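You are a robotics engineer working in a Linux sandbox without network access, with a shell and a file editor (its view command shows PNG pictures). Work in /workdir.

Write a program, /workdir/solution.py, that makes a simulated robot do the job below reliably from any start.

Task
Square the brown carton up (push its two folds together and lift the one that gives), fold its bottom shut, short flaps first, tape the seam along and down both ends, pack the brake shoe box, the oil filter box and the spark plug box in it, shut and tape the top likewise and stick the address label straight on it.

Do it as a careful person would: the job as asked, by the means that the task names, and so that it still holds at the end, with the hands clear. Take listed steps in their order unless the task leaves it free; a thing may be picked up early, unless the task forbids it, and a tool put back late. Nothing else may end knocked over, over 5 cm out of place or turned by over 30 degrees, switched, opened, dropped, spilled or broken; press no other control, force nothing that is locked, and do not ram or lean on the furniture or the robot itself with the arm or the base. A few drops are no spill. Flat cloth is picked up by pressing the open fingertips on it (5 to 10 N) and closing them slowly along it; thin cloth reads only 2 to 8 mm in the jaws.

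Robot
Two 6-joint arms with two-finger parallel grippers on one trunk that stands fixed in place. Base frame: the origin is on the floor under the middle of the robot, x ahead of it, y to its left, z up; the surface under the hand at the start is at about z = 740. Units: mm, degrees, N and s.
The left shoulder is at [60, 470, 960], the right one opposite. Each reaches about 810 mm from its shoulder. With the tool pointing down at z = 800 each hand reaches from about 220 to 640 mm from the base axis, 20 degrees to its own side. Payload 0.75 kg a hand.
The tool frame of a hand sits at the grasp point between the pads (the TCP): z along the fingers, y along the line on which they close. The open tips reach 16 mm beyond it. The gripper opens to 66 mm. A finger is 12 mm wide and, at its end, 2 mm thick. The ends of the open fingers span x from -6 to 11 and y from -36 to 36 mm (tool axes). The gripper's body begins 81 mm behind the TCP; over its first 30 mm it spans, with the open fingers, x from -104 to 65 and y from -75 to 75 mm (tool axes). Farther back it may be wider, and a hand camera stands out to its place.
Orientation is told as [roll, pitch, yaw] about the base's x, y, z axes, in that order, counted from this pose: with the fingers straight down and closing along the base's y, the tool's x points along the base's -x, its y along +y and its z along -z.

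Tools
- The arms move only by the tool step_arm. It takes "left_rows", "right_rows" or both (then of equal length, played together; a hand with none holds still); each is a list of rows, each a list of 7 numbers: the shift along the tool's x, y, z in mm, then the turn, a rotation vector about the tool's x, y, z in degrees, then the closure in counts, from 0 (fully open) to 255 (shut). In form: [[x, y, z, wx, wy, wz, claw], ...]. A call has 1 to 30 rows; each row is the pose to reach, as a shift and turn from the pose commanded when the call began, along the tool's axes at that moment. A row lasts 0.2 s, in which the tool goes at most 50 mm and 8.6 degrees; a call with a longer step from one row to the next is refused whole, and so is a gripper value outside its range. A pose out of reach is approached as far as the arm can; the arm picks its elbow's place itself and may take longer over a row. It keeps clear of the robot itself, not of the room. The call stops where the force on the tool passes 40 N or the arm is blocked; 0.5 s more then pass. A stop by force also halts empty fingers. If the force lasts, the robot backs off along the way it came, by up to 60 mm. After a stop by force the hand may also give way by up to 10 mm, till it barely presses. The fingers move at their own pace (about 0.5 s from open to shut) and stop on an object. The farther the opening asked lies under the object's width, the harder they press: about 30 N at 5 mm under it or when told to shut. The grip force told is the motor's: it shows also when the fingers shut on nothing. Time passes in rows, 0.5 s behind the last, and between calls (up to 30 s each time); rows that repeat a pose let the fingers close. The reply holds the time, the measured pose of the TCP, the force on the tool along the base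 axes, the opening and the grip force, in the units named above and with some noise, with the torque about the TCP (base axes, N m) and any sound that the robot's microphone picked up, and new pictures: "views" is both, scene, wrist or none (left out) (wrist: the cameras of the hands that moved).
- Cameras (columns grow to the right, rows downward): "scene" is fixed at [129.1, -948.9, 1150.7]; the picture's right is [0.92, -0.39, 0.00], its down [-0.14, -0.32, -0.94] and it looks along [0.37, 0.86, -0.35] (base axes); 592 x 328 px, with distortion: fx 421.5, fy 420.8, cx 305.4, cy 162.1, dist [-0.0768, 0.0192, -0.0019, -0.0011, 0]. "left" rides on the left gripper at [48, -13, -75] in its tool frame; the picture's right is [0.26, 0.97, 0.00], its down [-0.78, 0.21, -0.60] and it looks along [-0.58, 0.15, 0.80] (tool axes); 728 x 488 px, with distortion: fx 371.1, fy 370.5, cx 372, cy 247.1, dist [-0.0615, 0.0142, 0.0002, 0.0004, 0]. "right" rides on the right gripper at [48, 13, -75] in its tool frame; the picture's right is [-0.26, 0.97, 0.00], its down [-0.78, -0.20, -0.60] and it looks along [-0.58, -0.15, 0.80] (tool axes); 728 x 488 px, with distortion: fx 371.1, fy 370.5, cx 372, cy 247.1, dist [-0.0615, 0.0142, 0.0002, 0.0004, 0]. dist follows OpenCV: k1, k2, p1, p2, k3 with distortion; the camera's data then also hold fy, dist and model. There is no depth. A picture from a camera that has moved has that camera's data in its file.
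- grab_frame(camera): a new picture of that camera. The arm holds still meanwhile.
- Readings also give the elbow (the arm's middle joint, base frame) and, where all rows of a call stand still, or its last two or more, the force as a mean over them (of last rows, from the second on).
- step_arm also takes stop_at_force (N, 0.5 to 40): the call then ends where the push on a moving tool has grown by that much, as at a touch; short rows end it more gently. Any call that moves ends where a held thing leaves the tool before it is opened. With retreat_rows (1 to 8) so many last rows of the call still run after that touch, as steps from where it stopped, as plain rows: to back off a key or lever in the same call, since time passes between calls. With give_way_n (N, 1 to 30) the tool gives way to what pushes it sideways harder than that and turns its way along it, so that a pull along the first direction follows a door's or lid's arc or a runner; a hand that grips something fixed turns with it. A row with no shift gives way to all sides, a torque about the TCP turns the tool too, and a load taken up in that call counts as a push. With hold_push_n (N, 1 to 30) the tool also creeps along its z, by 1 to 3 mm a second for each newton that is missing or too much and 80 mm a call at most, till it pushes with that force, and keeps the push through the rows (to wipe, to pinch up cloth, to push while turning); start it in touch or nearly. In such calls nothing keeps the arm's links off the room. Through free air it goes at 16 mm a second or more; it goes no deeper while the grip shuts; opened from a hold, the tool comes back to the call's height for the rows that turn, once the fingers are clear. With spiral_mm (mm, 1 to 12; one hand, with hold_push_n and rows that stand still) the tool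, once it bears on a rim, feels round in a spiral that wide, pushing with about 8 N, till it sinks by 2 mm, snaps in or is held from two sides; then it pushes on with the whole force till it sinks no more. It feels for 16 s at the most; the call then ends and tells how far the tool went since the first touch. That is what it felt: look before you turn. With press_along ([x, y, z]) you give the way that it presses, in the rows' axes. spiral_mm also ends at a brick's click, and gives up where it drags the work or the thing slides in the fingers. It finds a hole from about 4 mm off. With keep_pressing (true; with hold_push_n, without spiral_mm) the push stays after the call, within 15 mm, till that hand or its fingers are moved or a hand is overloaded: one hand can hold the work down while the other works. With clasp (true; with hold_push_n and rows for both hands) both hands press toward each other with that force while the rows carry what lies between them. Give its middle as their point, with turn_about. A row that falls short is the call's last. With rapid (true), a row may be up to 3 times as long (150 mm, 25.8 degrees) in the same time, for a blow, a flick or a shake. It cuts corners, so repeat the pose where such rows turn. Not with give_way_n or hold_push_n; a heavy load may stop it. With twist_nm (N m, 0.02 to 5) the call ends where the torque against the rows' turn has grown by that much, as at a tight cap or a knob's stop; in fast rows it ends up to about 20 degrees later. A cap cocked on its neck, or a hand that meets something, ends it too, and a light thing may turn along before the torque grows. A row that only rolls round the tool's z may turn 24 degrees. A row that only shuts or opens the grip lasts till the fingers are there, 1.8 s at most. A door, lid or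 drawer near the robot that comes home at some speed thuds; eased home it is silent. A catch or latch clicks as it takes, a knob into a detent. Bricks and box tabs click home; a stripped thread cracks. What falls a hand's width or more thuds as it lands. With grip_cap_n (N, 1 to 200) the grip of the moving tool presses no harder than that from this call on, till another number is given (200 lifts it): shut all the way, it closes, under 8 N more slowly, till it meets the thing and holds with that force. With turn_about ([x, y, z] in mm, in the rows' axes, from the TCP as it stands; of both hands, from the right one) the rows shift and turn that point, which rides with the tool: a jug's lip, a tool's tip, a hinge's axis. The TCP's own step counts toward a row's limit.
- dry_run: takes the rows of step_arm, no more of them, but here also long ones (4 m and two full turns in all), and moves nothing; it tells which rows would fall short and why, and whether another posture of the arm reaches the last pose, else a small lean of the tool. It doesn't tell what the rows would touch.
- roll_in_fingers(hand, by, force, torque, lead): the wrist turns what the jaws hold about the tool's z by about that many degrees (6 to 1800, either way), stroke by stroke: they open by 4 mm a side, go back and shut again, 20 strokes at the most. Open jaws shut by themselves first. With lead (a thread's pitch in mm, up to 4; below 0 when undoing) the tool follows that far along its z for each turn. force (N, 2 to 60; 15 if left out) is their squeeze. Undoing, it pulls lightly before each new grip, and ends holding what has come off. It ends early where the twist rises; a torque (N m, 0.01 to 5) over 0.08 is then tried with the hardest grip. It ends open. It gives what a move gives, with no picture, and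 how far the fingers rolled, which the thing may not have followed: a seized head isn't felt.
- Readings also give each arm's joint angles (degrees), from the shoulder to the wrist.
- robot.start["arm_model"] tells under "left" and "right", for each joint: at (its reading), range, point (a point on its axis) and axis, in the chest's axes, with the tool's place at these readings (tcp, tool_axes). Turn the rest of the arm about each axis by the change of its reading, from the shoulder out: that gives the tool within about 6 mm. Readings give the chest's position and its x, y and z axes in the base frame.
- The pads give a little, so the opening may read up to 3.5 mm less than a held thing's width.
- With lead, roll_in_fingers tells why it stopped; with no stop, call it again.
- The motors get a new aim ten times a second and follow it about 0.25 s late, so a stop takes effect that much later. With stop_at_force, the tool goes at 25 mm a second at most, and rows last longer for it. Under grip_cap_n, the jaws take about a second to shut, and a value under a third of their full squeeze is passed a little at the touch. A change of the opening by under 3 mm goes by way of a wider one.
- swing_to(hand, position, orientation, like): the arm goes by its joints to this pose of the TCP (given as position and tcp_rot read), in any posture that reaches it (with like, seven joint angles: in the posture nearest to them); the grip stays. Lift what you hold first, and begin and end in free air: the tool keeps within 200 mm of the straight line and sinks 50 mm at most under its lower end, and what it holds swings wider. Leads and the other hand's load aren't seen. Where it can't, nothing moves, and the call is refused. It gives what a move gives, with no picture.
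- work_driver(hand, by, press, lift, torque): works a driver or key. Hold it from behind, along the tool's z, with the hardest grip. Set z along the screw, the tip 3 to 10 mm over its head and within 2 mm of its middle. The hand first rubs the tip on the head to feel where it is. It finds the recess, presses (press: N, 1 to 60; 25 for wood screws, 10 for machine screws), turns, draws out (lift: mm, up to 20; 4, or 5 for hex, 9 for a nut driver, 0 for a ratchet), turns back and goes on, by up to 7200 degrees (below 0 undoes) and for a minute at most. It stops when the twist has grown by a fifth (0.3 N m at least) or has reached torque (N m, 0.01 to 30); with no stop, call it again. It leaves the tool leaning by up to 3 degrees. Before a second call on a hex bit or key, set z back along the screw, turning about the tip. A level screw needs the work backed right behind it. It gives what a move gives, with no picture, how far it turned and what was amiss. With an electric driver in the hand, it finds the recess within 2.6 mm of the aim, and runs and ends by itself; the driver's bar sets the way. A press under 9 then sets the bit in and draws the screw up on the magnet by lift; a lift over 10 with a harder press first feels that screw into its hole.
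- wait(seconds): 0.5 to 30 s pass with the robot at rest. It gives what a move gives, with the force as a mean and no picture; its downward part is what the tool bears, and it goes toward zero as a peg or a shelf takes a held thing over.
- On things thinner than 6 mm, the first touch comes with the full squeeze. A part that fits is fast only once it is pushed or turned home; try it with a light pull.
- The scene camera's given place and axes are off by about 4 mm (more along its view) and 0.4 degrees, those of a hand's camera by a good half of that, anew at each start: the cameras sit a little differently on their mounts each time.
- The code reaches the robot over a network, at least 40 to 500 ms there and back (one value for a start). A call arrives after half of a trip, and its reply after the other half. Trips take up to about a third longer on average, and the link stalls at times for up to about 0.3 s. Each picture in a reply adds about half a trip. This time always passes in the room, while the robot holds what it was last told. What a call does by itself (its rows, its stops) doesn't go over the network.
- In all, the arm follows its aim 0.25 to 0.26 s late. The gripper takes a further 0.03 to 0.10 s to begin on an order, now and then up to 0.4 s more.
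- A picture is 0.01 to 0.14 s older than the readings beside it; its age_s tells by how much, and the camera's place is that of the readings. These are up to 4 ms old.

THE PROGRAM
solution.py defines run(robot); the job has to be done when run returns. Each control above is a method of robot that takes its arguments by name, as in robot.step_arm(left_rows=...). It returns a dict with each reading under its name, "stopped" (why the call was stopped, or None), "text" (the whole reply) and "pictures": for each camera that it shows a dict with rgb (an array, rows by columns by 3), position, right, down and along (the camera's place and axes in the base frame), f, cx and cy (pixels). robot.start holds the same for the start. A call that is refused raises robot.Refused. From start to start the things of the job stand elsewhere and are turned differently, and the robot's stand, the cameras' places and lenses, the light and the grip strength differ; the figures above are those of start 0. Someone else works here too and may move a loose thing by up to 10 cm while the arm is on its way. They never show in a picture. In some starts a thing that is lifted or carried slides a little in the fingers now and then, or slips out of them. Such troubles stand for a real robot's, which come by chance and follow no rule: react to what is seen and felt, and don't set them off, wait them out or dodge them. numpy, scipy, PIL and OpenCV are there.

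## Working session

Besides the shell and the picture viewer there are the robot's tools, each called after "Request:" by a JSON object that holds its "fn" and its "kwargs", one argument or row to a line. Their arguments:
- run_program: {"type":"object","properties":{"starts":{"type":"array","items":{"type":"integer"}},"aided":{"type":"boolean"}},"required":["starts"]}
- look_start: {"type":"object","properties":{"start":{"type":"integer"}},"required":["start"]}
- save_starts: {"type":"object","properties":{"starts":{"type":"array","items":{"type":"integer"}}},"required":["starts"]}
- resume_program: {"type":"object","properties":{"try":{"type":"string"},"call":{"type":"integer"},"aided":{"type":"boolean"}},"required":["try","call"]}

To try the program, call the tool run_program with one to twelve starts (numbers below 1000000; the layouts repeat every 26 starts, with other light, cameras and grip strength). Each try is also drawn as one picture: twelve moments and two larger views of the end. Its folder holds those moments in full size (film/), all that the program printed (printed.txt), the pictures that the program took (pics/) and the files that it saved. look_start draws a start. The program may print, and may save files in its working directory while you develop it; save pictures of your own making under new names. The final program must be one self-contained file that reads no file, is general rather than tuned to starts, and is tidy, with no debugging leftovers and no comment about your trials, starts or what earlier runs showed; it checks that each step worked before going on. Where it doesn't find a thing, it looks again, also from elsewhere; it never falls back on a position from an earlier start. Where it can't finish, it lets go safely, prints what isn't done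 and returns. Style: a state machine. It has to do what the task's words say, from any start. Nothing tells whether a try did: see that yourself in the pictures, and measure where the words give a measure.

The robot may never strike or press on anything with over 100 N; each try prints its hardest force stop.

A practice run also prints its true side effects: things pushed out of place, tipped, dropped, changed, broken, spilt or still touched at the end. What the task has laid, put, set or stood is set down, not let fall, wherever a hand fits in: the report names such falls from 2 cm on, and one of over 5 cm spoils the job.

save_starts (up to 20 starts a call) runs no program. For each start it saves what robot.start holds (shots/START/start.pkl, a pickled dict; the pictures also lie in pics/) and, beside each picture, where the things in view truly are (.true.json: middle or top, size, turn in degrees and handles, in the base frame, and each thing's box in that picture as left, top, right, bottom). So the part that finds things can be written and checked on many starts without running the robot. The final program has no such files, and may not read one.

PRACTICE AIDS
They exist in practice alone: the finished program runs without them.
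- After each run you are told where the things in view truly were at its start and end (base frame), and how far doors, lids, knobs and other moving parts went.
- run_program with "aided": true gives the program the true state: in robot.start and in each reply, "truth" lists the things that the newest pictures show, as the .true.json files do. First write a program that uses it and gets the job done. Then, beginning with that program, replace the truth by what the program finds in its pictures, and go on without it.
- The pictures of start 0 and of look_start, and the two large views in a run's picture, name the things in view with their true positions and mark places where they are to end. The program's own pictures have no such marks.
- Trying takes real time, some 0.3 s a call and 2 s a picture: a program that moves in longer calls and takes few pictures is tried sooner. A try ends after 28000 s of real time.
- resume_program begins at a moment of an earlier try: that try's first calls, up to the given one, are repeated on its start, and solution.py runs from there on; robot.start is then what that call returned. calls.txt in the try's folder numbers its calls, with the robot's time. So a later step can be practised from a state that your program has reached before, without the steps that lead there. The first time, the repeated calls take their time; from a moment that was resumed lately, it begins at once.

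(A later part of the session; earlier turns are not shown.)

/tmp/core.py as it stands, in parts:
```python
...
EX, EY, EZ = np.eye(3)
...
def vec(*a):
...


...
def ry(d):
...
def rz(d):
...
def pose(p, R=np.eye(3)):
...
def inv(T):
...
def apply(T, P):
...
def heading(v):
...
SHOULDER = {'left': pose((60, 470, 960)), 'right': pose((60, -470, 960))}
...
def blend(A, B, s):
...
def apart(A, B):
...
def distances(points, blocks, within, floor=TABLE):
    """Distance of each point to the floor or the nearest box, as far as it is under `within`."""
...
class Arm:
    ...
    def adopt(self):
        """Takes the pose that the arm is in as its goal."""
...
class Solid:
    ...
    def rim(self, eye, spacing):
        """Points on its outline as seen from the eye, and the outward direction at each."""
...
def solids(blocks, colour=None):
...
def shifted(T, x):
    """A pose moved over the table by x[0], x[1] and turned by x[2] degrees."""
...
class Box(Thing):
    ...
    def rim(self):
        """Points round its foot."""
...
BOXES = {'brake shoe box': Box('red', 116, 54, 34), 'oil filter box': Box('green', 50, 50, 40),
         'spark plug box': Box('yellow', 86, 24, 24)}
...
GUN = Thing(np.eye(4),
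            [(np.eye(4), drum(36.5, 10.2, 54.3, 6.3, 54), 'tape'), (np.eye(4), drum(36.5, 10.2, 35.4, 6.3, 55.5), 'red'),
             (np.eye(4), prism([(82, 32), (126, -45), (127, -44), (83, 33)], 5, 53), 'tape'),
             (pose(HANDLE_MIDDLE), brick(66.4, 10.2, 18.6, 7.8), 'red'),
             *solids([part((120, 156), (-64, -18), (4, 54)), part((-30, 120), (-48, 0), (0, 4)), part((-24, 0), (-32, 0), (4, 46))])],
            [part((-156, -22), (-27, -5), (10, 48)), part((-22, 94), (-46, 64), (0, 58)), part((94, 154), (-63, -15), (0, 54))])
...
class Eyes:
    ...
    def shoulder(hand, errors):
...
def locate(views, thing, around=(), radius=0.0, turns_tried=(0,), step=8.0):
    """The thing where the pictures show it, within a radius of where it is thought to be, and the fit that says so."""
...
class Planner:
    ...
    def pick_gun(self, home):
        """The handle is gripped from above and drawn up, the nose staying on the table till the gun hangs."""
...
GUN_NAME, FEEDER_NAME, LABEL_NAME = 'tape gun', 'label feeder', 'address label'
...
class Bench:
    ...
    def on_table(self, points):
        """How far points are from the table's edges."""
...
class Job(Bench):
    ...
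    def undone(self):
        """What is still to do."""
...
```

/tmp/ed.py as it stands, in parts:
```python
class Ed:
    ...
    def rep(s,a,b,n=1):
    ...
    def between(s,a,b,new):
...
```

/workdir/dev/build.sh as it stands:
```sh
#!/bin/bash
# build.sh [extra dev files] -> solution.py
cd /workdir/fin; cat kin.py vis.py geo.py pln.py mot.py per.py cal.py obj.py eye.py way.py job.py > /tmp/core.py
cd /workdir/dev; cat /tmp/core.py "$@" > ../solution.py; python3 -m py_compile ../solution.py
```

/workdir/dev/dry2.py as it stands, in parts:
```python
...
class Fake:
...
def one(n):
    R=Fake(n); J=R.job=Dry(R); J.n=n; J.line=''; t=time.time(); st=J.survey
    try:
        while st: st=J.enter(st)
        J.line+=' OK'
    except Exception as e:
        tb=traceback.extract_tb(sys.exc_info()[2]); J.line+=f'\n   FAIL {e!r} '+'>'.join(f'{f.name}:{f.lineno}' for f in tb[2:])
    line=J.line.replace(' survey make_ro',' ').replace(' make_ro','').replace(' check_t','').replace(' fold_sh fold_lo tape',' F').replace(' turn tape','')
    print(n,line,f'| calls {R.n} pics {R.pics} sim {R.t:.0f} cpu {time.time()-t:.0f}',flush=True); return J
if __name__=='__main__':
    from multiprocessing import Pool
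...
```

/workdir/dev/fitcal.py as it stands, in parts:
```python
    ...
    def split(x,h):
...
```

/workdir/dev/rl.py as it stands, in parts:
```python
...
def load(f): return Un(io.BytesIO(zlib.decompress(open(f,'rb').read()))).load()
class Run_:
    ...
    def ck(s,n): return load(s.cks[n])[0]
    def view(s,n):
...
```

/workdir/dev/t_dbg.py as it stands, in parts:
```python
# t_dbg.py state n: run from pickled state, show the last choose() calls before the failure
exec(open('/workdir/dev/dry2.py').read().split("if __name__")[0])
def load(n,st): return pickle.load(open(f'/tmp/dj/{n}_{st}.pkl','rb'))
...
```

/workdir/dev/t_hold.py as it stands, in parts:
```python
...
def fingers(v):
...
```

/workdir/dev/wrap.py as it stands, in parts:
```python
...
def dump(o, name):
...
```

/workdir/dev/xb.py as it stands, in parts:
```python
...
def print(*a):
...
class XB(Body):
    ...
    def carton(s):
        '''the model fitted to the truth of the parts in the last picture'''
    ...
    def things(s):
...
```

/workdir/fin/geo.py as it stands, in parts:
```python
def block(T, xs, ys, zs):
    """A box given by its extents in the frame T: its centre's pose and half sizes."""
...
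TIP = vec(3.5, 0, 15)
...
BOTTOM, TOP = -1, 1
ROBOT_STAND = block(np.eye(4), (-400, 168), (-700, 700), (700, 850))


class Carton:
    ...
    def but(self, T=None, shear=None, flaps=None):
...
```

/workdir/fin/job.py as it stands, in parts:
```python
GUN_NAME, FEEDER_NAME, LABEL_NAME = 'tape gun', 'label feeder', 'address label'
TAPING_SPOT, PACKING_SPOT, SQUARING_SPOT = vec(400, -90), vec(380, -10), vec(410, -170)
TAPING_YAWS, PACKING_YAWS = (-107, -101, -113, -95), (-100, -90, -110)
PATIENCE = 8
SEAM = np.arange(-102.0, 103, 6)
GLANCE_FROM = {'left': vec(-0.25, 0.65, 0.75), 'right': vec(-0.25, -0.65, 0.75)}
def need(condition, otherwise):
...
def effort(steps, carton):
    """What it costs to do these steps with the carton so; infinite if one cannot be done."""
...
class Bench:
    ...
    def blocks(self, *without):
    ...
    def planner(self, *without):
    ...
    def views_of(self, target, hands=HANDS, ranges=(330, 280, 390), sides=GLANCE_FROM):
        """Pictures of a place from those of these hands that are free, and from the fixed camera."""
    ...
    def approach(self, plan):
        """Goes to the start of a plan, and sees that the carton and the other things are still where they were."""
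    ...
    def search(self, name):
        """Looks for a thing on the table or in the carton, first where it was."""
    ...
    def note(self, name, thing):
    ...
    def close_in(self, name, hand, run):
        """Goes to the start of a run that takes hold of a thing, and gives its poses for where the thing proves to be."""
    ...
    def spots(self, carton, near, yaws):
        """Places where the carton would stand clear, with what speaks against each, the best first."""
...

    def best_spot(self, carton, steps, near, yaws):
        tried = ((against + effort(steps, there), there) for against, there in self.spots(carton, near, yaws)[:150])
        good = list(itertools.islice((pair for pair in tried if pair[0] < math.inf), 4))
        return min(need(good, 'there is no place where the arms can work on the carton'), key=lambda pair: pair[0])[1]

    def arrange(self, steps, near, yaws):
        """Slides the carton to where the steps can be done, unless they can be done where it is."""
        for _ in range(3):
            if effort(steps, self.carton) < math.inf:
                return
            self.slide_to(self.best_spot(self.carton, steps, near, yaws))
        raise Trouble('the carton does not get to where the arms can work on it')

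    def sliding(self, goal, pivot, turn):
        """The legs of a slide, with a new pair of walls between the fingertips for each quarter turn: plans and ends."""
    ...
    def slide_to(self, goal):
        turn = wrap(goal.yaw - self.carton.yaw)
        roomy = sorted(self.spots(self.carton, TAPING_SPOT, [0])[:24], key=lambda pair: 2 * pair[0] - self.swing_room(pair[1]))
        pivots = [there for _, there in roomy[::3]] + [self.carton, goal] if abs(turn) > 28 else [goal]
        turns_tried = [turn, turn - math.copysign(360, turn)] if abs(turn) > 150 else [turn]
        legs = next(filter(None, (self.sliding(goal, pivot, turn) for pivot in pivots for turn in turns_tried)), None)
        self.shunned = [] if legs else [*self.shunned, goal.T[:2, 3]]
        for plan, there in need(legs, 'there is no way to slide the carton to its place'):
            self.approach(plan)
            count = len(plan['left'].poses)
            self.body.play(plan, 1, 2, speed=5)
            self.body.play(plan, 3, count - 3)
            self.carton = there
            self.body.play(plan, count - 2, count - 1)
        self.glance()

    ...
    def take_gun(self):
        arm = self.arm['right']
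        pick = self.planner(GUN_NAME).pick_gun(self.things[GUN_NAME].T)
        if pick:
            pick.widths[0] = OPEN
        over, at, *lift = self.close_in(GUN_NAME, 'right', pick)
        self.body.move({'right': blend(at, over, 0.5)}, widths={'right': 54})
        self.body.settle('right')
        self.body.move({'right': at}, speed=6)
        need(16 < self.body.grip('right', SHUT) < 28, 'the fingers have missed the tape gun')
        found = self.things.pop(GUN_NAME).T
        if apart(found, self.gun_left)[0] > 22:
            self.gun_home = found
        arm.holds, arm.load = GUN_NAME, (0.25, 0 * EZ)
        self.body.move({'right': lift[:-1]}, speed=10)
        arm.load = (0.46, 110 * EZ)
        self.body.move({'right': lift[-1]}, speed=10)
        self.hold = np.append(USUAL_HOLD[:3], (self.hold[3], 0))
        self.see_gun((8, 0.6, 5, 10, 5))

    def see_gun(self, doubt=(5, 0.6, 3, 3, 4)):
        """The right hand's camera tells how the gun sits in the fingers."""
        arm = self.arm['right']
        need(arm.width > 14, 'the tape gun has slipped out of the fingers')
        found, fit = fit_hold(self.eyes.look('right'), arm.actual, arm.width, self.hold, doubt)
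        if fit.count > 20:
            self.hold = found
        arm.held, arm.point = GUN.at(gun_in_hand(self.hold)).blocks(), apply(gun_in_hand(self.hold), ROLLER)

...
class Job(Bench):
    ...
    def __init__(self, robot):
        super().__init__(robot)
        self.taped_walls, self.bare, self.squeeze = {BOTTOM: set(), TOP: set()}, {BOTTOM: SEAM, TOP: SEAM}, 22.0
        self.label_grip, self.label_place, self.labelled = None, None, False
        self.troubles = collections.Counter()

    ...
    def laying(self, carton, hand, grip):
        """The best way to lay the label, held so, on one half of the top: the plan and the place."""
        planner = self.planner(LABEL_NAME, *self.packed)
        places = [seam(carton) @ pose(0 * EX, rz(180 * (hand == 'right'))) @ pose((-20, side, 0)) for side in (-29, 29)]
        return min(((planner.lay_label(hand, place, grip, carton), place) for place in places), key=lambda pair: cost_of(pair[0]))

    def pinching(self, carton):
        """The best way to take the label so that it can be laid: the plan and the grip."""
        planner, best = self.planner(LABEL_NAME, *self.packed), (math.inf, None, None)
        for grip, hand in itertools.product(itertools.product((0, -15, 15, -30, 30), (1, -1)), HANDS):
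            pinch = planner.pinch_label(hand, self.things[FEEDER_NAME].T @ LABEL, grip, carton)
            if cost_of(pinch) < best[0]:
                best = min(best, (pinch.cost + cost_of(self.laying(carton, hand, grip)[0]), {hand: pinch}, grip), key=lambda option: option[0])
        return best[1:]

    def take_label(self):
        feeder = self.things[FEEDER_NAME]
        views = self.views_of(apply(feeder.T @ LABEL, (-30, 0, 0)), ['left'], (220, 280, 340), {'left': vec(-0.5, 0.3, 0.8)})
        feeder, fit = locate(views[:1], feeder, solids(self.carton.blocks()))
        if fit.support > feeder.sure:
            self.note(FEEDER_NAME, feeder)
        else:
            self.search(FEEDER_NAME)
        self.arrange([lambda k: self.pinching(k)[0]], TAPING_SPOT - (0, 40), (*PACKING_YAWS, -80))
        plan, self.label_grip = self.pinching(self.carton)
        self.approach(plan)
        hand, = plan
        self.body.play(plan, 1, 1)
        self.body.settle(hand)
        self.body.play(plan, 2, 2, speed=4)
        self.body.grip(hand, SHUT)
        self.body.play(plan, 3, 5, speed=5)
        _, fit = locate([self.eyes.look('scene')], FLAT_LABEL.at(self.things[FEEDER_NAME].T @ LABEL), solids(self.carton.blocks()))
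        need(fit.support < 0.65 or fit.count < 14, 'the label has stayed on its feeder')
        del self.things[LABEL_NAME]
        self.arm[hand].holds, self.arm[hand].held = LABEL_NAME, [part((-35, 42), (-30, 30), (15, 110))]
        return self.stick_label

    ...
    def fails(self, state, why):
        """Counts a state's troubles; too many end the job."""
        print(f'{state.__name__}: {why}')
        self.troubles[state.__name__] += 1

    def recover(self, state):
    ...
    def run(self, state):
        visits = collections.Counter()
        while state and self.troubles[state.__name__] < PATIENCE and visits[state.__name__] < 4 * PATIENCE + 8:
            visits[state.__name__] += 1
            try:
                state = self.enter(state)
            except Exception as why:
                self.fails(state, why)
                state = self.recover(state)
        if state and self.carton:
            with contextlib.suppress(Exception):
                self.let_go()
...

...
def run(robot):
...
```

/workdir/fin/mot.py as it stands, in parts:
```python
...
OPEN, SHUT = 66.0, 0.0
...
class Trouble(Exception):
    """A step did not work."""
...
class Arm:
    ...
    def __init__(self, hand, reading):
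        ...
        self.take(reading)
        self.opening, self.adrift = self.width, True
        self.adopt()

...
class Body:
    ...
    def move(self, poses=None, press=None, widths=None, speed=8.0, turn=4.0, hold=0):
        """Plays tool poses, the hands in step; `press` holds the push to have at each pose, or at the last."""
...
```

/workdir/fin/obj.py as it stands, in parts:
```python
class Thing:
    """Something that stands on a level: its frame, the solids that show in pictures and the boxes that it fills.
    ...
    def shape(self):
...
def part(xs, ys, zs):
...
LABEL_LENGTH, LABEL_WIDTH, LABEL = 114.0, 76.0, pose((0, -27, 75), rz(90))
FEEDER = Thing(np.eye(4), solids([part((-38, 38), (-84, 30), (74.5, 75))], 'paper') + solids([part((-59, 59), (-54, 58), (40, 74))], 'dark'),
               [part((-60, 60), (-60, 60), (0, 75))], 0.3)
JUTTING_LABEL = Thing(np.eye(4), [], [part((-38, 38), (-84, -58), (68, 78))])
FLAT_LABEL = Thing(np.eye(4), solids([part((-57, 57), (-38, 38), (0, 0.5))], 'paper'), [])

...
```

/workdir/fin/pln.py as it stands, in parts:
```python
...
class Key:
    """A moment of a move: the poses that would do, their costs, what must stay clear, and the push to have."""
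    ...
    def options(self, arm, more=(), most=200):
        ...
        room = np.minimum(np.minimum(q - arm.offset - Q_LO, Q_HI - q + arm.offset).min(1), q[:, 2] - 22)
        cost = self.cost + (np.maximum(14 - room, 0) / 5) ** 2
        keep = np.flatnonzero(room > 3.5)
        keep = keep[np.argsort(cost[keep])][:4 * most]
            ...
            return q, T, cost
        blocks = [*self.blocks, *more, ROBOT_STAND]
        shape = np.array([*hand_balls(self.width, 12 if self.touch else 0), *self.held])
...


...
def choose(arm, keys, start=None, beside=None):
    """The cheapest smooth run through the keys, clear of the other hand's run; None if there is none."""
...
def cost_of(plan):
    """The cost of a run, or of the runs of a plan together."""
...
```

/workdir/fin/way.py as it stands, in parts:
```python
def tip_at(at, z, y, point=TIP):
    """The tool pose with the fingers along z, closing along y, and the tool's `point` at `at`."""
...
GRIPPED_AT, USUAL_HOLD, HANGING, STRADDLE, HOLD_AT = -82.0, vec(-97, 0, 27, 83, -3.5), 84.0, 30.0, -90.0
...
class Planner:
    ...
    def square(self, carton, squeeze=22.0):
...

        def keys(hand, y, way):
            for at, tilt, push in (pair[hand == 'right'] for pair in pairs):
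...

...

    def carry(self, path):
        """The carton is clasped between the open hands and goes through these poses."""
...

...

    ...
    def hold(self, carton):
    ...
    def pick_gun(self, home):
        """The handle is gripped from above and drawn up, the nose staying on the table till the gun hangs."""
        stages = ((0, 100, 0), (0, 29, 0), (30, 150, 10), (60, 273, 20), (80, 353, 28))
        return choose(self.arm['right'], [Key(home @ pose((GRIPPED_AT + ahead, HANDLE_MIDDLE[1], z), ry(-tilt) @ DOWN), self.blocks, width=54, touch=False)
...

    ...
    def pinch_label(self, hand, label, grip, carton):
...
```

```bash
cd /workdir/dev; cat > t_tmp.py <<'EOF'
from ed import Ed
with Ed('geo.py') as e:
    e.rep("ROBOT_STAND = block(np.eye(4), (-400, 168), (-700, 700), (700, 850))",
          "ROBOT_STAND = block(np.eye(4), (-400, 168), (-700, 700), (700, 850))\nNEAR_STAND = block(np.eye(4), (-400, 178), (-700, 700), (700, 855))")
with Ed('pln.py') as e:
    e.rep("blocks = [*self.blocks, *more, ROBOT_STAND]", "blocks = [*self.blocks, *more, NEAR_STAND]")
    e.rep("""        cost = self.cost + (np.maximum(14 - room, 0) / 5) ** 2
""", """        cost = self.cost + (np.maximum(14 - room, 0) / 5) ** 2 + arm.whim * (np.abs(q).sum(1) % 1)
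""")
with Ed('mot.py') as e:
    e.rep("self.opening, self.adrift = self.width, True", "self.opening, self.adrift, self.whim = self.width, True, 0.0")
with Ed('obj.py') as e:
    e.between("FEEDER = Thing(", "FLAT_LABEL =", """FEEDER_BODY = Thing(np.eye(4), solids([part((-59, 59), (-54, 58), (40, 74))], 'dark'), [part((-60, 60), (-60, 60), (0, 75))], 0.3)
FEEDER = Thing(np.eye(4), solids([part((-38, 38), (-84, 30), (74.5, 75))], 'paper') + FEEDER_BODY.looks, FEEDER_BODY.fills, 0.3)
JUTTING_LABEL = Thing(np.eye(4), [], [part((-46, 46), (-94, -58), (62, 86))])
""")
with Ed('way.py') as e:
    e.between("        def keys(hand, y, way):", "    def carry(self, path):", """        def run(hand, y, way=1, yaw=0):
            keys = []
            for at, tilt, push in (pair[hand == 'right'] for pair in pairs):
                if hand == 'left':
                    T, width = tip_at(at + y * EY, rz(yaw) @ ry(-tilt) @ -EZ, way * rz(yaw) @ EX, TIP + 2 * way * EY), SHUT
                else:
                    T, width, push = tip_at(at + y * EY, ry(tilt) @ -EZ, -EY, vec(-1.5, 0, 15)), OPEN - 2 * abs(y), -push
                keys.append(Key(C @ T, self.blocks, abs(y) / 150 + abs(yaw) / 15, width, push=push * C[:3, 0]))
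            return choose(self.arm[hand], keys)

        for yaws in ((0,), (-10, 10)):
            lefts = {y: min((run('left', y, way, yaw) for way in (1, -1) for yaw in yaws), key=cost_of) for y in (0, -22, 22)}
            best = min(({'left': left_run, 'right': left_run and run('right', y)} for y, left_run in lefts.items()), key=cost_of)
            if cost_of(best) < math.inf:
                return best
        return None

""")
    e.rep("(60, 273, 20), (80, 353, 28))", "(60, 283, 12), (80, 353, 28))")
with Ed('job.py') as e:
    e.between("    def best_spot(", "    def arrange(", '''    def best_spot(self, carton, steps, near, yaws):
        """Another place for the carton, where the steps can be done even if it ends a little beside it."""
        others = [pair for pair in self.spots(carton, near, yaws) if (np.array(apart(pair[1].T, self.carton.T)) > (10, 4)).any()]
        tried = ((against + effort(steps, there), there) for against, there in others[:150])
        good, fair = (pair for pair in tried if pair[0] < math.inf), []
        for _ in range(2):
            for cost, there in sorted(itertools.islice(good, 4), key=lambda pair: pair[0]):
                misses = sum(effort(steps, there.but(shifted(there.T, error))) == math.inf for error in LANDING_ERRORS)
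                if not misses:
                    return there
                fair.append((cost + 30 * misses, there))
        return min(need(fair, 'there is no place where the arms can work on the carton'), key=lambda pair: pair[0])[1]

''')
    e.rep("SEAM = np.arange", "LANDING_ERRORS = ((5, 5, 1), (5, -5, -1), (-5, 5, -1), (-5, -5, 1))\nSEAM = np.arange")
    e.rep("""        legs = next(filter(None, (self.sliding(goal, pivot, turn) for pivot in pivots for turn in turns_tried)), None)
""", """        ways = filter(None, (self.sliding(goal, pivot, turn) for pivot in pivots for turn in turns_tried))
        legs = min(itertools.islice(ways, 3), key=lambda legs: sum(cost_of(plan) for plan, _ in legs), default=None)
""")
    e.rep("over, at, *lift = self.close_in(", "over, at, *lift, tilted = self.close_in(")
    e.between("        self.body.move({'right': lift[:-1]}, speed=10)", "    def see_gun(", """        self.body.move({'right': lift}, speed=10)
        arm.load, self.hold = (0.46, 110 * EZ), np.append(USUAL_HOLD[:3], (USUAL_HOLD[3] - 8, 0))
        self.see_gun((8, 0.6, 5, 10, 5))
        # The gun keeps its slant as the hand tilts on, which brings the handle in line with the fingers.
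        more = np.clip(USUAL_HOLD[3] - self.hold[3], 0, 16)
        self.body.move({'right': blend(lift[-1], tilted, more / 16)}, speed=10)
        self.hold[3] += more

""")
    e.rep("""        self.label_grip, self.label_place, self.labelled = None, None, False
""", """        self.label_grip, self.label_place, self.labelled = None, None, False
""")
    e.rep("for side in (-29, 29)]", "for side in (-27, 27)]")
    e.rep("""    def pinching(self, carton):
        \"\"\"The best way to take the label so""", """    def pinching(self, carton, label):
        \"\"\"The best way to take the label so""")
    e.rep("pinch = planner.pinch_label(hand, self.things[FEEDER_NAME].T @ LABEL, grip, carton)", "pinch = planner.pinch_label(hand, label, grip, carton)")
    e.between("    def take_label(self):", "        self.approach(plan)\n        hand, = plan", '''    def see_label(self):
        """Where the label lies on its feeder, and its frame for a pinch that keeps the fingertips off the feeder."""
        around = solids(self.carton.blocks())
        for _ in range(2):
            feeder = self.things[FEEDER_NAME].T
            views = self.views_of(apply(feeder @ LABEL, (-30, 0, 0)), ['left'], (220, 280, 340), {'left': vec(-0.5, 0.3, 0.8)})
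            label, fit = locate(views[:1], FLAT_LABEL.at(feeder @ LABEL), around, 28, range(-15, 16, 5), 4)
            if fit.support > 0.5:
                body, fit = locate(views[:1], FEEDER_BODY.at(feeder), around + label.shape())
                self.note(FEEDER_NAME, FEEDER.at(body.T if fit.support > body.sure else feeder))
                pushed_in = apply(inv(self.things[FEEDER_NAME].T @ LABEL), label.T[:3, 3])[0]
                return label, label.T @ pose(-np.clip(pushed_in - 8, 0, 10) * EX)
            self.search(FEEDER_NAME)
        raise Trouble('the label is not to be seen on its feeder')

    def take_label(self):
        label, pinched = self.see_label()
        if not self.pinching(self.carton, pinched)[0]:
            self.arrange([lambda k: self.pinching(k, pinched)[0]], TAPING_SPOT - (0, 40), (*PACKING_YAWS, -80))
            return self.take_label
        plan, self.label_grip = self.pinching(self.carton, pinched)
''')
    e.rep("FLAT_LABEL.at(self.things[FEEDER_NAME].T @ LABEL), solids(self.carton.blocks()))\n        need(fit.support < 0.65", "label, solids(self.carton.blocks()))\n        need(fit.support < 0.65")
    e.rep('''        """Counts a state's troubles; too many end the job."""
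        print(f'{state.__name__}: {why}')
        self.troubles[state.__name__] += 1
''', '''        """Counts a state's troubles; too many end the job."""
        print(f'{state.__name__}: {why}')
        self.troubles[state.__name__] += 1
''')
    e.rep("""            visits[state.__name__] += 1
""", """            visits[state.__name__] += 1
            # A step that has gone wrong more than once is planned a little differently each time.
            for arm in self.arm.values():
                arm.whim = float(np.clip(self.troubles[state.__name__] - 1, 0, 3))
""")
EOF
python3 t_tmp.py; cat > t_tmp.py <<'EOF'
from rl import *
for name,ck0,n,tr in (('061_start36',526,528,(546+3.8,84-2.9,-91)),('060_start11',562,564,(571,220,-90)),('060_start5',490,492,(507-2,188-1,-81))):
    R=Run_(name); v=R.view(n); J=R.ck(ck0); F=J.things[FEEDER_NAME].T
    label,fit=locate([v],FLAT_LABEL.at(F@LABEL),(),28,range(-15,16,5),4); body,f2=locate([v],FEEDER_BODY.at(F),label.shape())
    print(F[:2,3],heading(F[:3,0]),'label',label.T[:2,3],heading(label.T[:3,0])-90,fit.support,fit.count,v.m['truth']['address label']['centre'],v.m['truth']['address label']['yaw'],'body',body.T[:2,3],heading(body.T[:3,0]),f2.support,f2.count,apply(inv(body.T@LABEL),label.T[:3,3]))
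import glob
for d in sorted(glob.glob('/workdir/runs/06[01]*')+glob.glob('/workdir/runs/059*')):
    f=sorted(glob.glob(d+'/ck*'))[-1]; J=load(f)[0]; print(d[-12:],*[(a.offset,a.shoulder[:3,3]-SHOULDER[h][:3,3]) for h,a in J.arm.items()])
EOF
python3 t_tmp.py
```

```text
[549.8  80.1] -90.1799015288607 label [546.5  75.7] -87.51757056072714 0.9574468085106383 90 [539.0, 80.0, 816.0] -88.0 body [557.   78.9] -87.32633690897711 0.5 65 [16.4 -2.7  0. ]
[573.3 220.6] -90.03296532742229 label [547.4 220.4] -89.71459771069111 0.8085106382978723 76 [545.0, 220.0, 815.0] -90.0 body [572.7 220.8] -89.25472741013066 0.5612244897959183 55 [ 1.7 -0.1  0. ]
[505.3 188.9] -81.6968494574245 label [480.1 185. ] -81.59674989924741 0.7021276595744681 66 [481.0, 185.0, 815.0] -81.0 body [505.  189.1] -81.35641131308965 0.5555555555555556 50 [ 1.7 -0.3  0. ]
s/059_start1 (array([-0.6, -0.2,  0.4,  2.9, -0.1,  0.9]), array([-1.9, -0.6,  1.2])) (array([ 0.3, -0.1,  0.7,  0. , -1.1,  0.9]), array([-0. ,  0.3,  0. ]))
/059_start14 (array([ 1.6,  1.1,  0.3, -4.3,  1.5,  3.2]), array([0.7, 2.4, 3.4])) (array([ 0.3, -0. ,  0.4, -1.1,  0.3, -0.1]), array([-1.3, -0.9, -0.1]))
/059_start15 (array([ 0.4, -0.4,  0.4, -1.6, -0.4, -0.4]), array([0.7, 1.6, 0.8])) (array([-1.2, -0.6, -0.1,  3.5,  0.2,  0.7]), array([-1.1, -2.8, -1.6]))
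/059_start18 (array([0. , 0.5, 0.1, 1.3, 2. , 2.5]), array([ 1.3, -0.1,  1.4])) (array([-0.4,  0.5,  0.1,  1.3, -0.7, -3.8]), array([-1.9, -0.4,  1.2]))
/059_start19 (array([-0.8, -0. ,  0.1,  1.6, -1.4,  3.1]), array([-1.9, -2.5, -1.2])) (array([ 0.4,  0.5,  0.3, -3.3,  1. ,  3.4]), array([0.5, 2.7, 1.2]))
/059_start23 (array([-1.4, -0.2,  0.7,  4.7,  0.1, -2.7]), array([2. , 0.1, 2.1])) (array([ 0.3, -0.2,  0.5,  0. , -1.7,  0.6]), array([-1.2,  0.3,  0.2]))
/059_start24 (array([ 1.6,  0.4,  0.2, -3.5,  1.8,  1.1]), array([1.2, 1.8, 1.5])) (array([ 1.1,  0.2,  0.4, -1.9, -0.9, -1. ]), array([ 0.5, -1.2,  1.5]))
/059_start25 (array([ 0.3,  0.3,  0.3, -1.2, -1.9, -1.9]), array([-2. , -0.8,  3.8])) (array([ 0.8,  0.2,  0.8, -3.7, -0.7, -0.6]), array([0.7, 0.9, 1.4]))
s/059_start3 (array([ 0.7, -0.4,  0.8,  0.4,  2.2,  1.2]), array([ 2. ,  0.3, -0.2])) (array([-0.5, -0. ,  0.6,  3.1, -2.1,  0.5]), array([-1.9,  0.3,  1. ]))
s/059_start4 (array([0., 0., 0., 0., 0., 0.]), array([0., 0., 0.])) (array([0., 0., 0., 0., 0., 0.]), array([0., 0., 0.]))
s/059_start8 (array([ 0.4,  0.5,  0.4, -0.1, -0.3,  3.4]), array([-1.9, -2.1,  0.7])) (array([ 0.5, -0.1,  0.7, -2.3, -0.3,  1.3]), array([1.7, 2.3, 0.6]))
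s/060_start0 (array([ 0.7, -0.9,  0.4, -1.3,  2.5, -1.2]), array([ 3.1,  1. , -0.8])) (array([ 0.8, -0.4,  0.1, -1.2, -1.2,  1.2]), array([-4.6, -0. , -1.2]))
/060_start10 (array([ 1.1, -0.3,  0.8, -3.9, -1.2,  0.7]), array([0.5, 0.8, 2.2])) (array([ 0.3, -0.1,  0.7, -1.8, -0.5,  1.1]), array([-1. , -0.5,  0.6]))
/060_start11 (array([-0.3, -0.1,  0.5,  1.2, -0. ,  2.1]), array([-0. , -1.7,  0.5])) (array([ 1.1,  0.5, -0. , -3.5, -0.1, -3.2]), array([-0. ,  1.8, -1.5]))
s/060_start5 (array([ 0.5, -0.7,  0.8, -1.9,  1.5,  0.7]), array([ 2.7,  1.5, -0.9])) (array([-1. ,  0. ,  0.1,  3. ,  1.1, -0.7]), array([-1.1, -1.8, -0.3]))
/061_start26 (array([ 0.9,  0.1,  0.1, -1.3,  2.3, -1.1]), array([2.5, 0.6, 2.4])) (array([ 1. ,  0.3, -0.1, -1.4, -1.5,  1.5]), array([-1.6, -0.3,  2.7]))
/061_start27 (array([-0.5,  0.4,  0.2,  2.7, -0.3,  0.9]), array([-1.1, -1.3,  2.1])) (array([ 0. , -0. ,  0.8,  0. , -1.2,  1.1]), array([0.7, 0.6, 0.8]))
/061_start36 (array([ 1.3,  0.4,  0.5, -3.8, -1.5,  0.7]), array([-1.5,  2. ,  4.3])) (array([ 0.4, -0.1,  0.7, -1.8, -0.5,  1.3]), array([ 0.4, -0.8,  0.4]))
/061_start39 (array([-1.5, -0.6,  0.6,  4.4,  0.2,  1.4]), array([-1.2, -1.4, -0.2])) (array([ 0.5,  0.3,  0.4, -1.3,  1.1,  2.2]), array([ 1.8,  1.5, -0.2]))
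```

```bash
cd /workdir/dev; cat > dry3.py <<'EOF'
# noisy dry run with the real run loop: dry3.py starts (layout = n % 26, seed = n)
exec(open('/workdir/dev/dry2.py').read().split("if __name__")[0])
import io,contextlib as cl
class Noisy(Dry):
    def survey(s):
        for a in s.arm.values():
            a.offset=np.clip(s.rng.normal(0,1,6),-1.8,1.8)*vec(.9,.5,.4,2.7,1.4,1.9); a.adopt()
        r=super().survey(); d=pose((*s.rng.normal(0,2.5,2),0))
        s.carton=s.carton.but(d@s.carton.T); s.things={n:t.at(d@t.T) for n,t in s.things.items()}; s.gun_left=s.gun_home=s.things[GUN_NAME].T
        s.hang=s.rng.uniform(67,84); return r
    def glance(s,*a,**k):
        if not any(a.press.any() for a in s.arm.values()): s.carton=s.carton.but(shifted(s.carton.T,s.rng.normal(0,1,3)*(3,3,1.2)))
        return super().glance(*a,**k)
    def see_gun(s,doubt=(5,)):
        if doubt[0]==8 and s.hold[3]==75: s.hold[3]=s.hang
        else: s.hold[3]=min(s.hold[3]+s.rng.uniform(0,1),90)
        return super().see_gun()
    def leave_gun(s):
        super().leave_gun(); s.things[GUN_NAME]=GUN.at(shifted(s.gun_home,s.rng.normal(0,1,3)*(7,4,1))); s.gun_left=s.things[GUN_NAME].T
    def enter(s,state):
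        if state.__name__==s.when:
            s.when=None; name=list(BOXES)[s.rng.integers(3)]
            for _ in range(30):
                b=s.things[name].at(shifted(s.things[name].T,(*s.rng.uniform(-70,70,2),s.rng.uniform(-20,20))))
                if s.on_table(b.rim()).min()>10 and distances(b.rim(),s.blocks(name)+s.carton.blocks()+[ROBOT_STAND],50,-1e9).min()>20:
                    s.things[name]=b; s.line+=f' MOVED{name[0]}{b.T[:2,3].round()}'; raise Trouble('moved')
        return super().enter(state)
    def fails(s,state,why):
        tb=traceback.extract_tb(why.__traceback__) if isinstance(why,Exception) else []
        if str(why)!='moved': s.line+=f'\n      !{state.__name__}: {why!r:.90} '+'>'.join(f'{f.name}:{f.lineno}' for f in tb[3:] if f.name!='need')+'\n     '
        pickle.dump(s,open(f'/tmp/dj/{s.seed}_fail.pkl','wb')); s.troubles[state.__name__]+=1
def one(n):
    R=Fake(n%26); J=R.job=Noisy(R); J.n=n%26; J.seed=n; J.rng=np.random.default_rng(n); J.line=''; t=time.time()
    J.when=[None,None,'square','stand','flip','spread'][J.rng.integers(6)]
    out=io.StringIO()
    with cl.redirect_stdout(out): J.run(J.survey)
    line=J.line.replace(' survey make_ro',' ').replace(' make_ro','').replace(' check_t','').replace(' fold_sh fold_lo tape',' F').replace(' turn tape','').replace(' stick_l press_l finish','')
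    import re; line=re.sub(r'<-?\d+,-?\d+,\d+>','',line)
    print(n,f'({n%26})','OK' if not J.undone() else 'FAILED',f'sim {R.t:.0f} cpu {time.time()-t:.0f}',line,flush=True)
PATIENCE=4
if __name__=='__main__':
    from multiprocessing import Pool
    with Pool(int(os.environ.get("NP",2))) as p: p.map(one,[int(a) for a in sys.argv[1:] if a[0]!='-'],1)
EOF
timeout 570 python3 dry3.py 39 26 43 27
```

```text
26 (0) OK sim 1237 cpu 119  (bl)(ol)(sl) square[drag 349,-275,-77][drag 350,-273,-87] stand[to 341,-174,-109] F turn[slide 360,-170,73] flip[to 337,10,81] MOVEDo[595. 262.] spread pack(bl) pack(ol) pack(sl) pack fold_sh[slide 340,-170,73] fold_lo tape turn[slide 360,-190,-107] take_la
39 (13) OK sim 1251 cpu 142  (bl)(sr) square[drag 336,-208,-94][drag 331,-194,-94] stand[to 333,-119,-94] F turn[slide 380,-150,73] flip[to 297,-14,89] MOVEDo[265. 343.] spread pack(bl) pack(ol) pack(sl) pack fold_sh[slide 360,-150,73] fold_lo tape turn[slide 360,-150,-107] take_la
43 (17) OK sim 1239 cpu 164  (bl)(sl) square[drag 328,-208,-87] MOVEDo[238. 182.] stand[to 326,-175,-92] fold_sh[slide 360,-150,-107] fold_lo tape turn[slide 380,-150,73] flip[to 332,-170,104]<26s> spread[slide 300,-30,80] pack(bl) pack(ol) pack(sl) pack F turn[slide 400,-170,-107] take_la
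27 (1) OK sim 1263 cpu 159  (bl)(sl) square[drag 410,-289,-109][drag 406,-291,-93] stand[to 403,-97,-107] F turn[slide 400,-90,73]<28s> flip[to 424,31,79] spread pack(bl) pack(ol) pack(sl) pack fold_sh[slide 400,-110,73] fold_lo tape turn[slide 400,-90,-107]<32s> take_la[slide 420,-190,-100] take_la
```

```bash
cd /workdir/dev; cat > t_tmp.py <<'EOF'
exec(open('/workdir/dev/dry3.py').read().split("if __name__=='__main__':\n    from")[0])
for n in range(26):
    out=[]
    for seed in range(4):
        R=Fake(n); J=R.job=Noisy(R); J.n=n; J.rng=np.random.default_rng(seed); J.line=''; J.survey()
        r=J.planner(GUN_NAME).pick_gun(shifted(J.things[GUN_NAME].T,J.rng.normal(0,1,3)*(7,4,1))); out.append(round(cost_of(r)) if r else None)
    print(n,J.things[GUN_NAME].T[:2,3].round(),round(heading(J.things[GUN_NAME].T[:3,0])),out, r and r.q[3].round())
EOF
python3 t_tmp.py
```

```text
0 [ 444. -646.] 34 [6, 5, 5, 5] [-34.   9.  86.  11.  80. -69.]
1 [ 516. -664.] 18 [5, 4, 4, 4] [-30.  20.  71.   9.  81. -49.]
2 [ 363. -528.] 10 [6, 6, 6, 6] [-19. -19. 118.   6.  71. -30.]
3 [ 439. -458.] 27 [5, 5, 5, 5] [ -5.  -5. 104.   7.  71. -34.]
4 [ 470. -554.] 23 [5, 5, 5, 5] [-19.   3.  94.   8.  74. -44.]
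5 [ 467. -485.] -7 [4, 4, 4, 4] [ -4.  -3. 102.  -1.  69.   4.]
6 [ 513. -478.] 10 [4, 4, 4, 4] [ -5.   7.  90.   3.  72. -15.]
7 [ 414. -427.] 11 [5, 5, 5, 5] [  3. -12. 111.   2.  69.  -7.]
8 [ 445. -387.] 7 [4, 4, 4, 4] [ 11.  -6. 104.  -1.  69.   5.]
9 [ 513. -531.] 9 [4, 4, 4, 4] [-12.   8.  88.   5.  73. -23.]
10 [ 352. -502.] 22 [7, 7, 7, 7] [-16. -21. 119.   8.  72. -40.]
11 [ 467. -427.] 10 [4, 4, 4, 4] [  3.  -2. 101.   2.  70.  -8.]
12 [ 365. -442.] -5 [6, 6, 6, 6] [  5. -22. 120.  -2.  70.  11.]
13 [ 435. -567.] -8 [4, 4, 4, 4] [-18.  -6. 105.   2.  69. -11.]
14 [ 416. -510.] 18 [5, 5, 5, 5] [-14.  -9. 108.   7.  71. -34.]
15 [ 542. -510.] 30 [4, 4, 4, 4] [-11.  16.  77.   8.  78. -41.]
16 [ 415. -481.] 22 [5, 5, 5, 5] [ -9. -10. 109.   6.  71. -32.]
17 [ 363. -578.] 10 [6, 6, 6, 6] [-29. -15. 114.   8.  72. -40.]
18 [ 547. -421.] 24 [4, 4, 4, 4] [  1.  15.  79.   5.  76. -23.]
19 [ 435. -412.] 17 [5, 4, 4, 5] [  5.  -7. 106.   3.  69. -13.]
20 [ 549. -487.] 7 [4, 4, 4, 4] [ -5.  13.  80.   3.  75. -12.]
21 [ 491. -534.] -3 [4, 4, 4, 4] [-12.   3.  95.   2.  71.  -9.]
22 [ 513. -528.] 10 [4, 4, 4, 4] [-12.   8.  88.   5.  73. -23.]
23 [ 386. -608.] -10 [5, 5, 5, 5] [-29. -12. 111.   4.  69. -19.]
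24 [ 441. -595.] 22 [5, 5, 5, 5] [-26.   1.  97.   9.  74. -50.]
25 [ 516. -529.] -10 [4, 4, 4, 4] [-9.  7. 89. -0. 72.  2.]
```

```bash
cd /workdir/dev; ./build.sh wrap.py
cp -r ../fin /tmp/fin_062; NP=1 nohup timeout 6500 nice python3 dry3.py $(seq 104 155) > /tmp/dry_all.txt 2>&1 &
```

```text
(no output)
```

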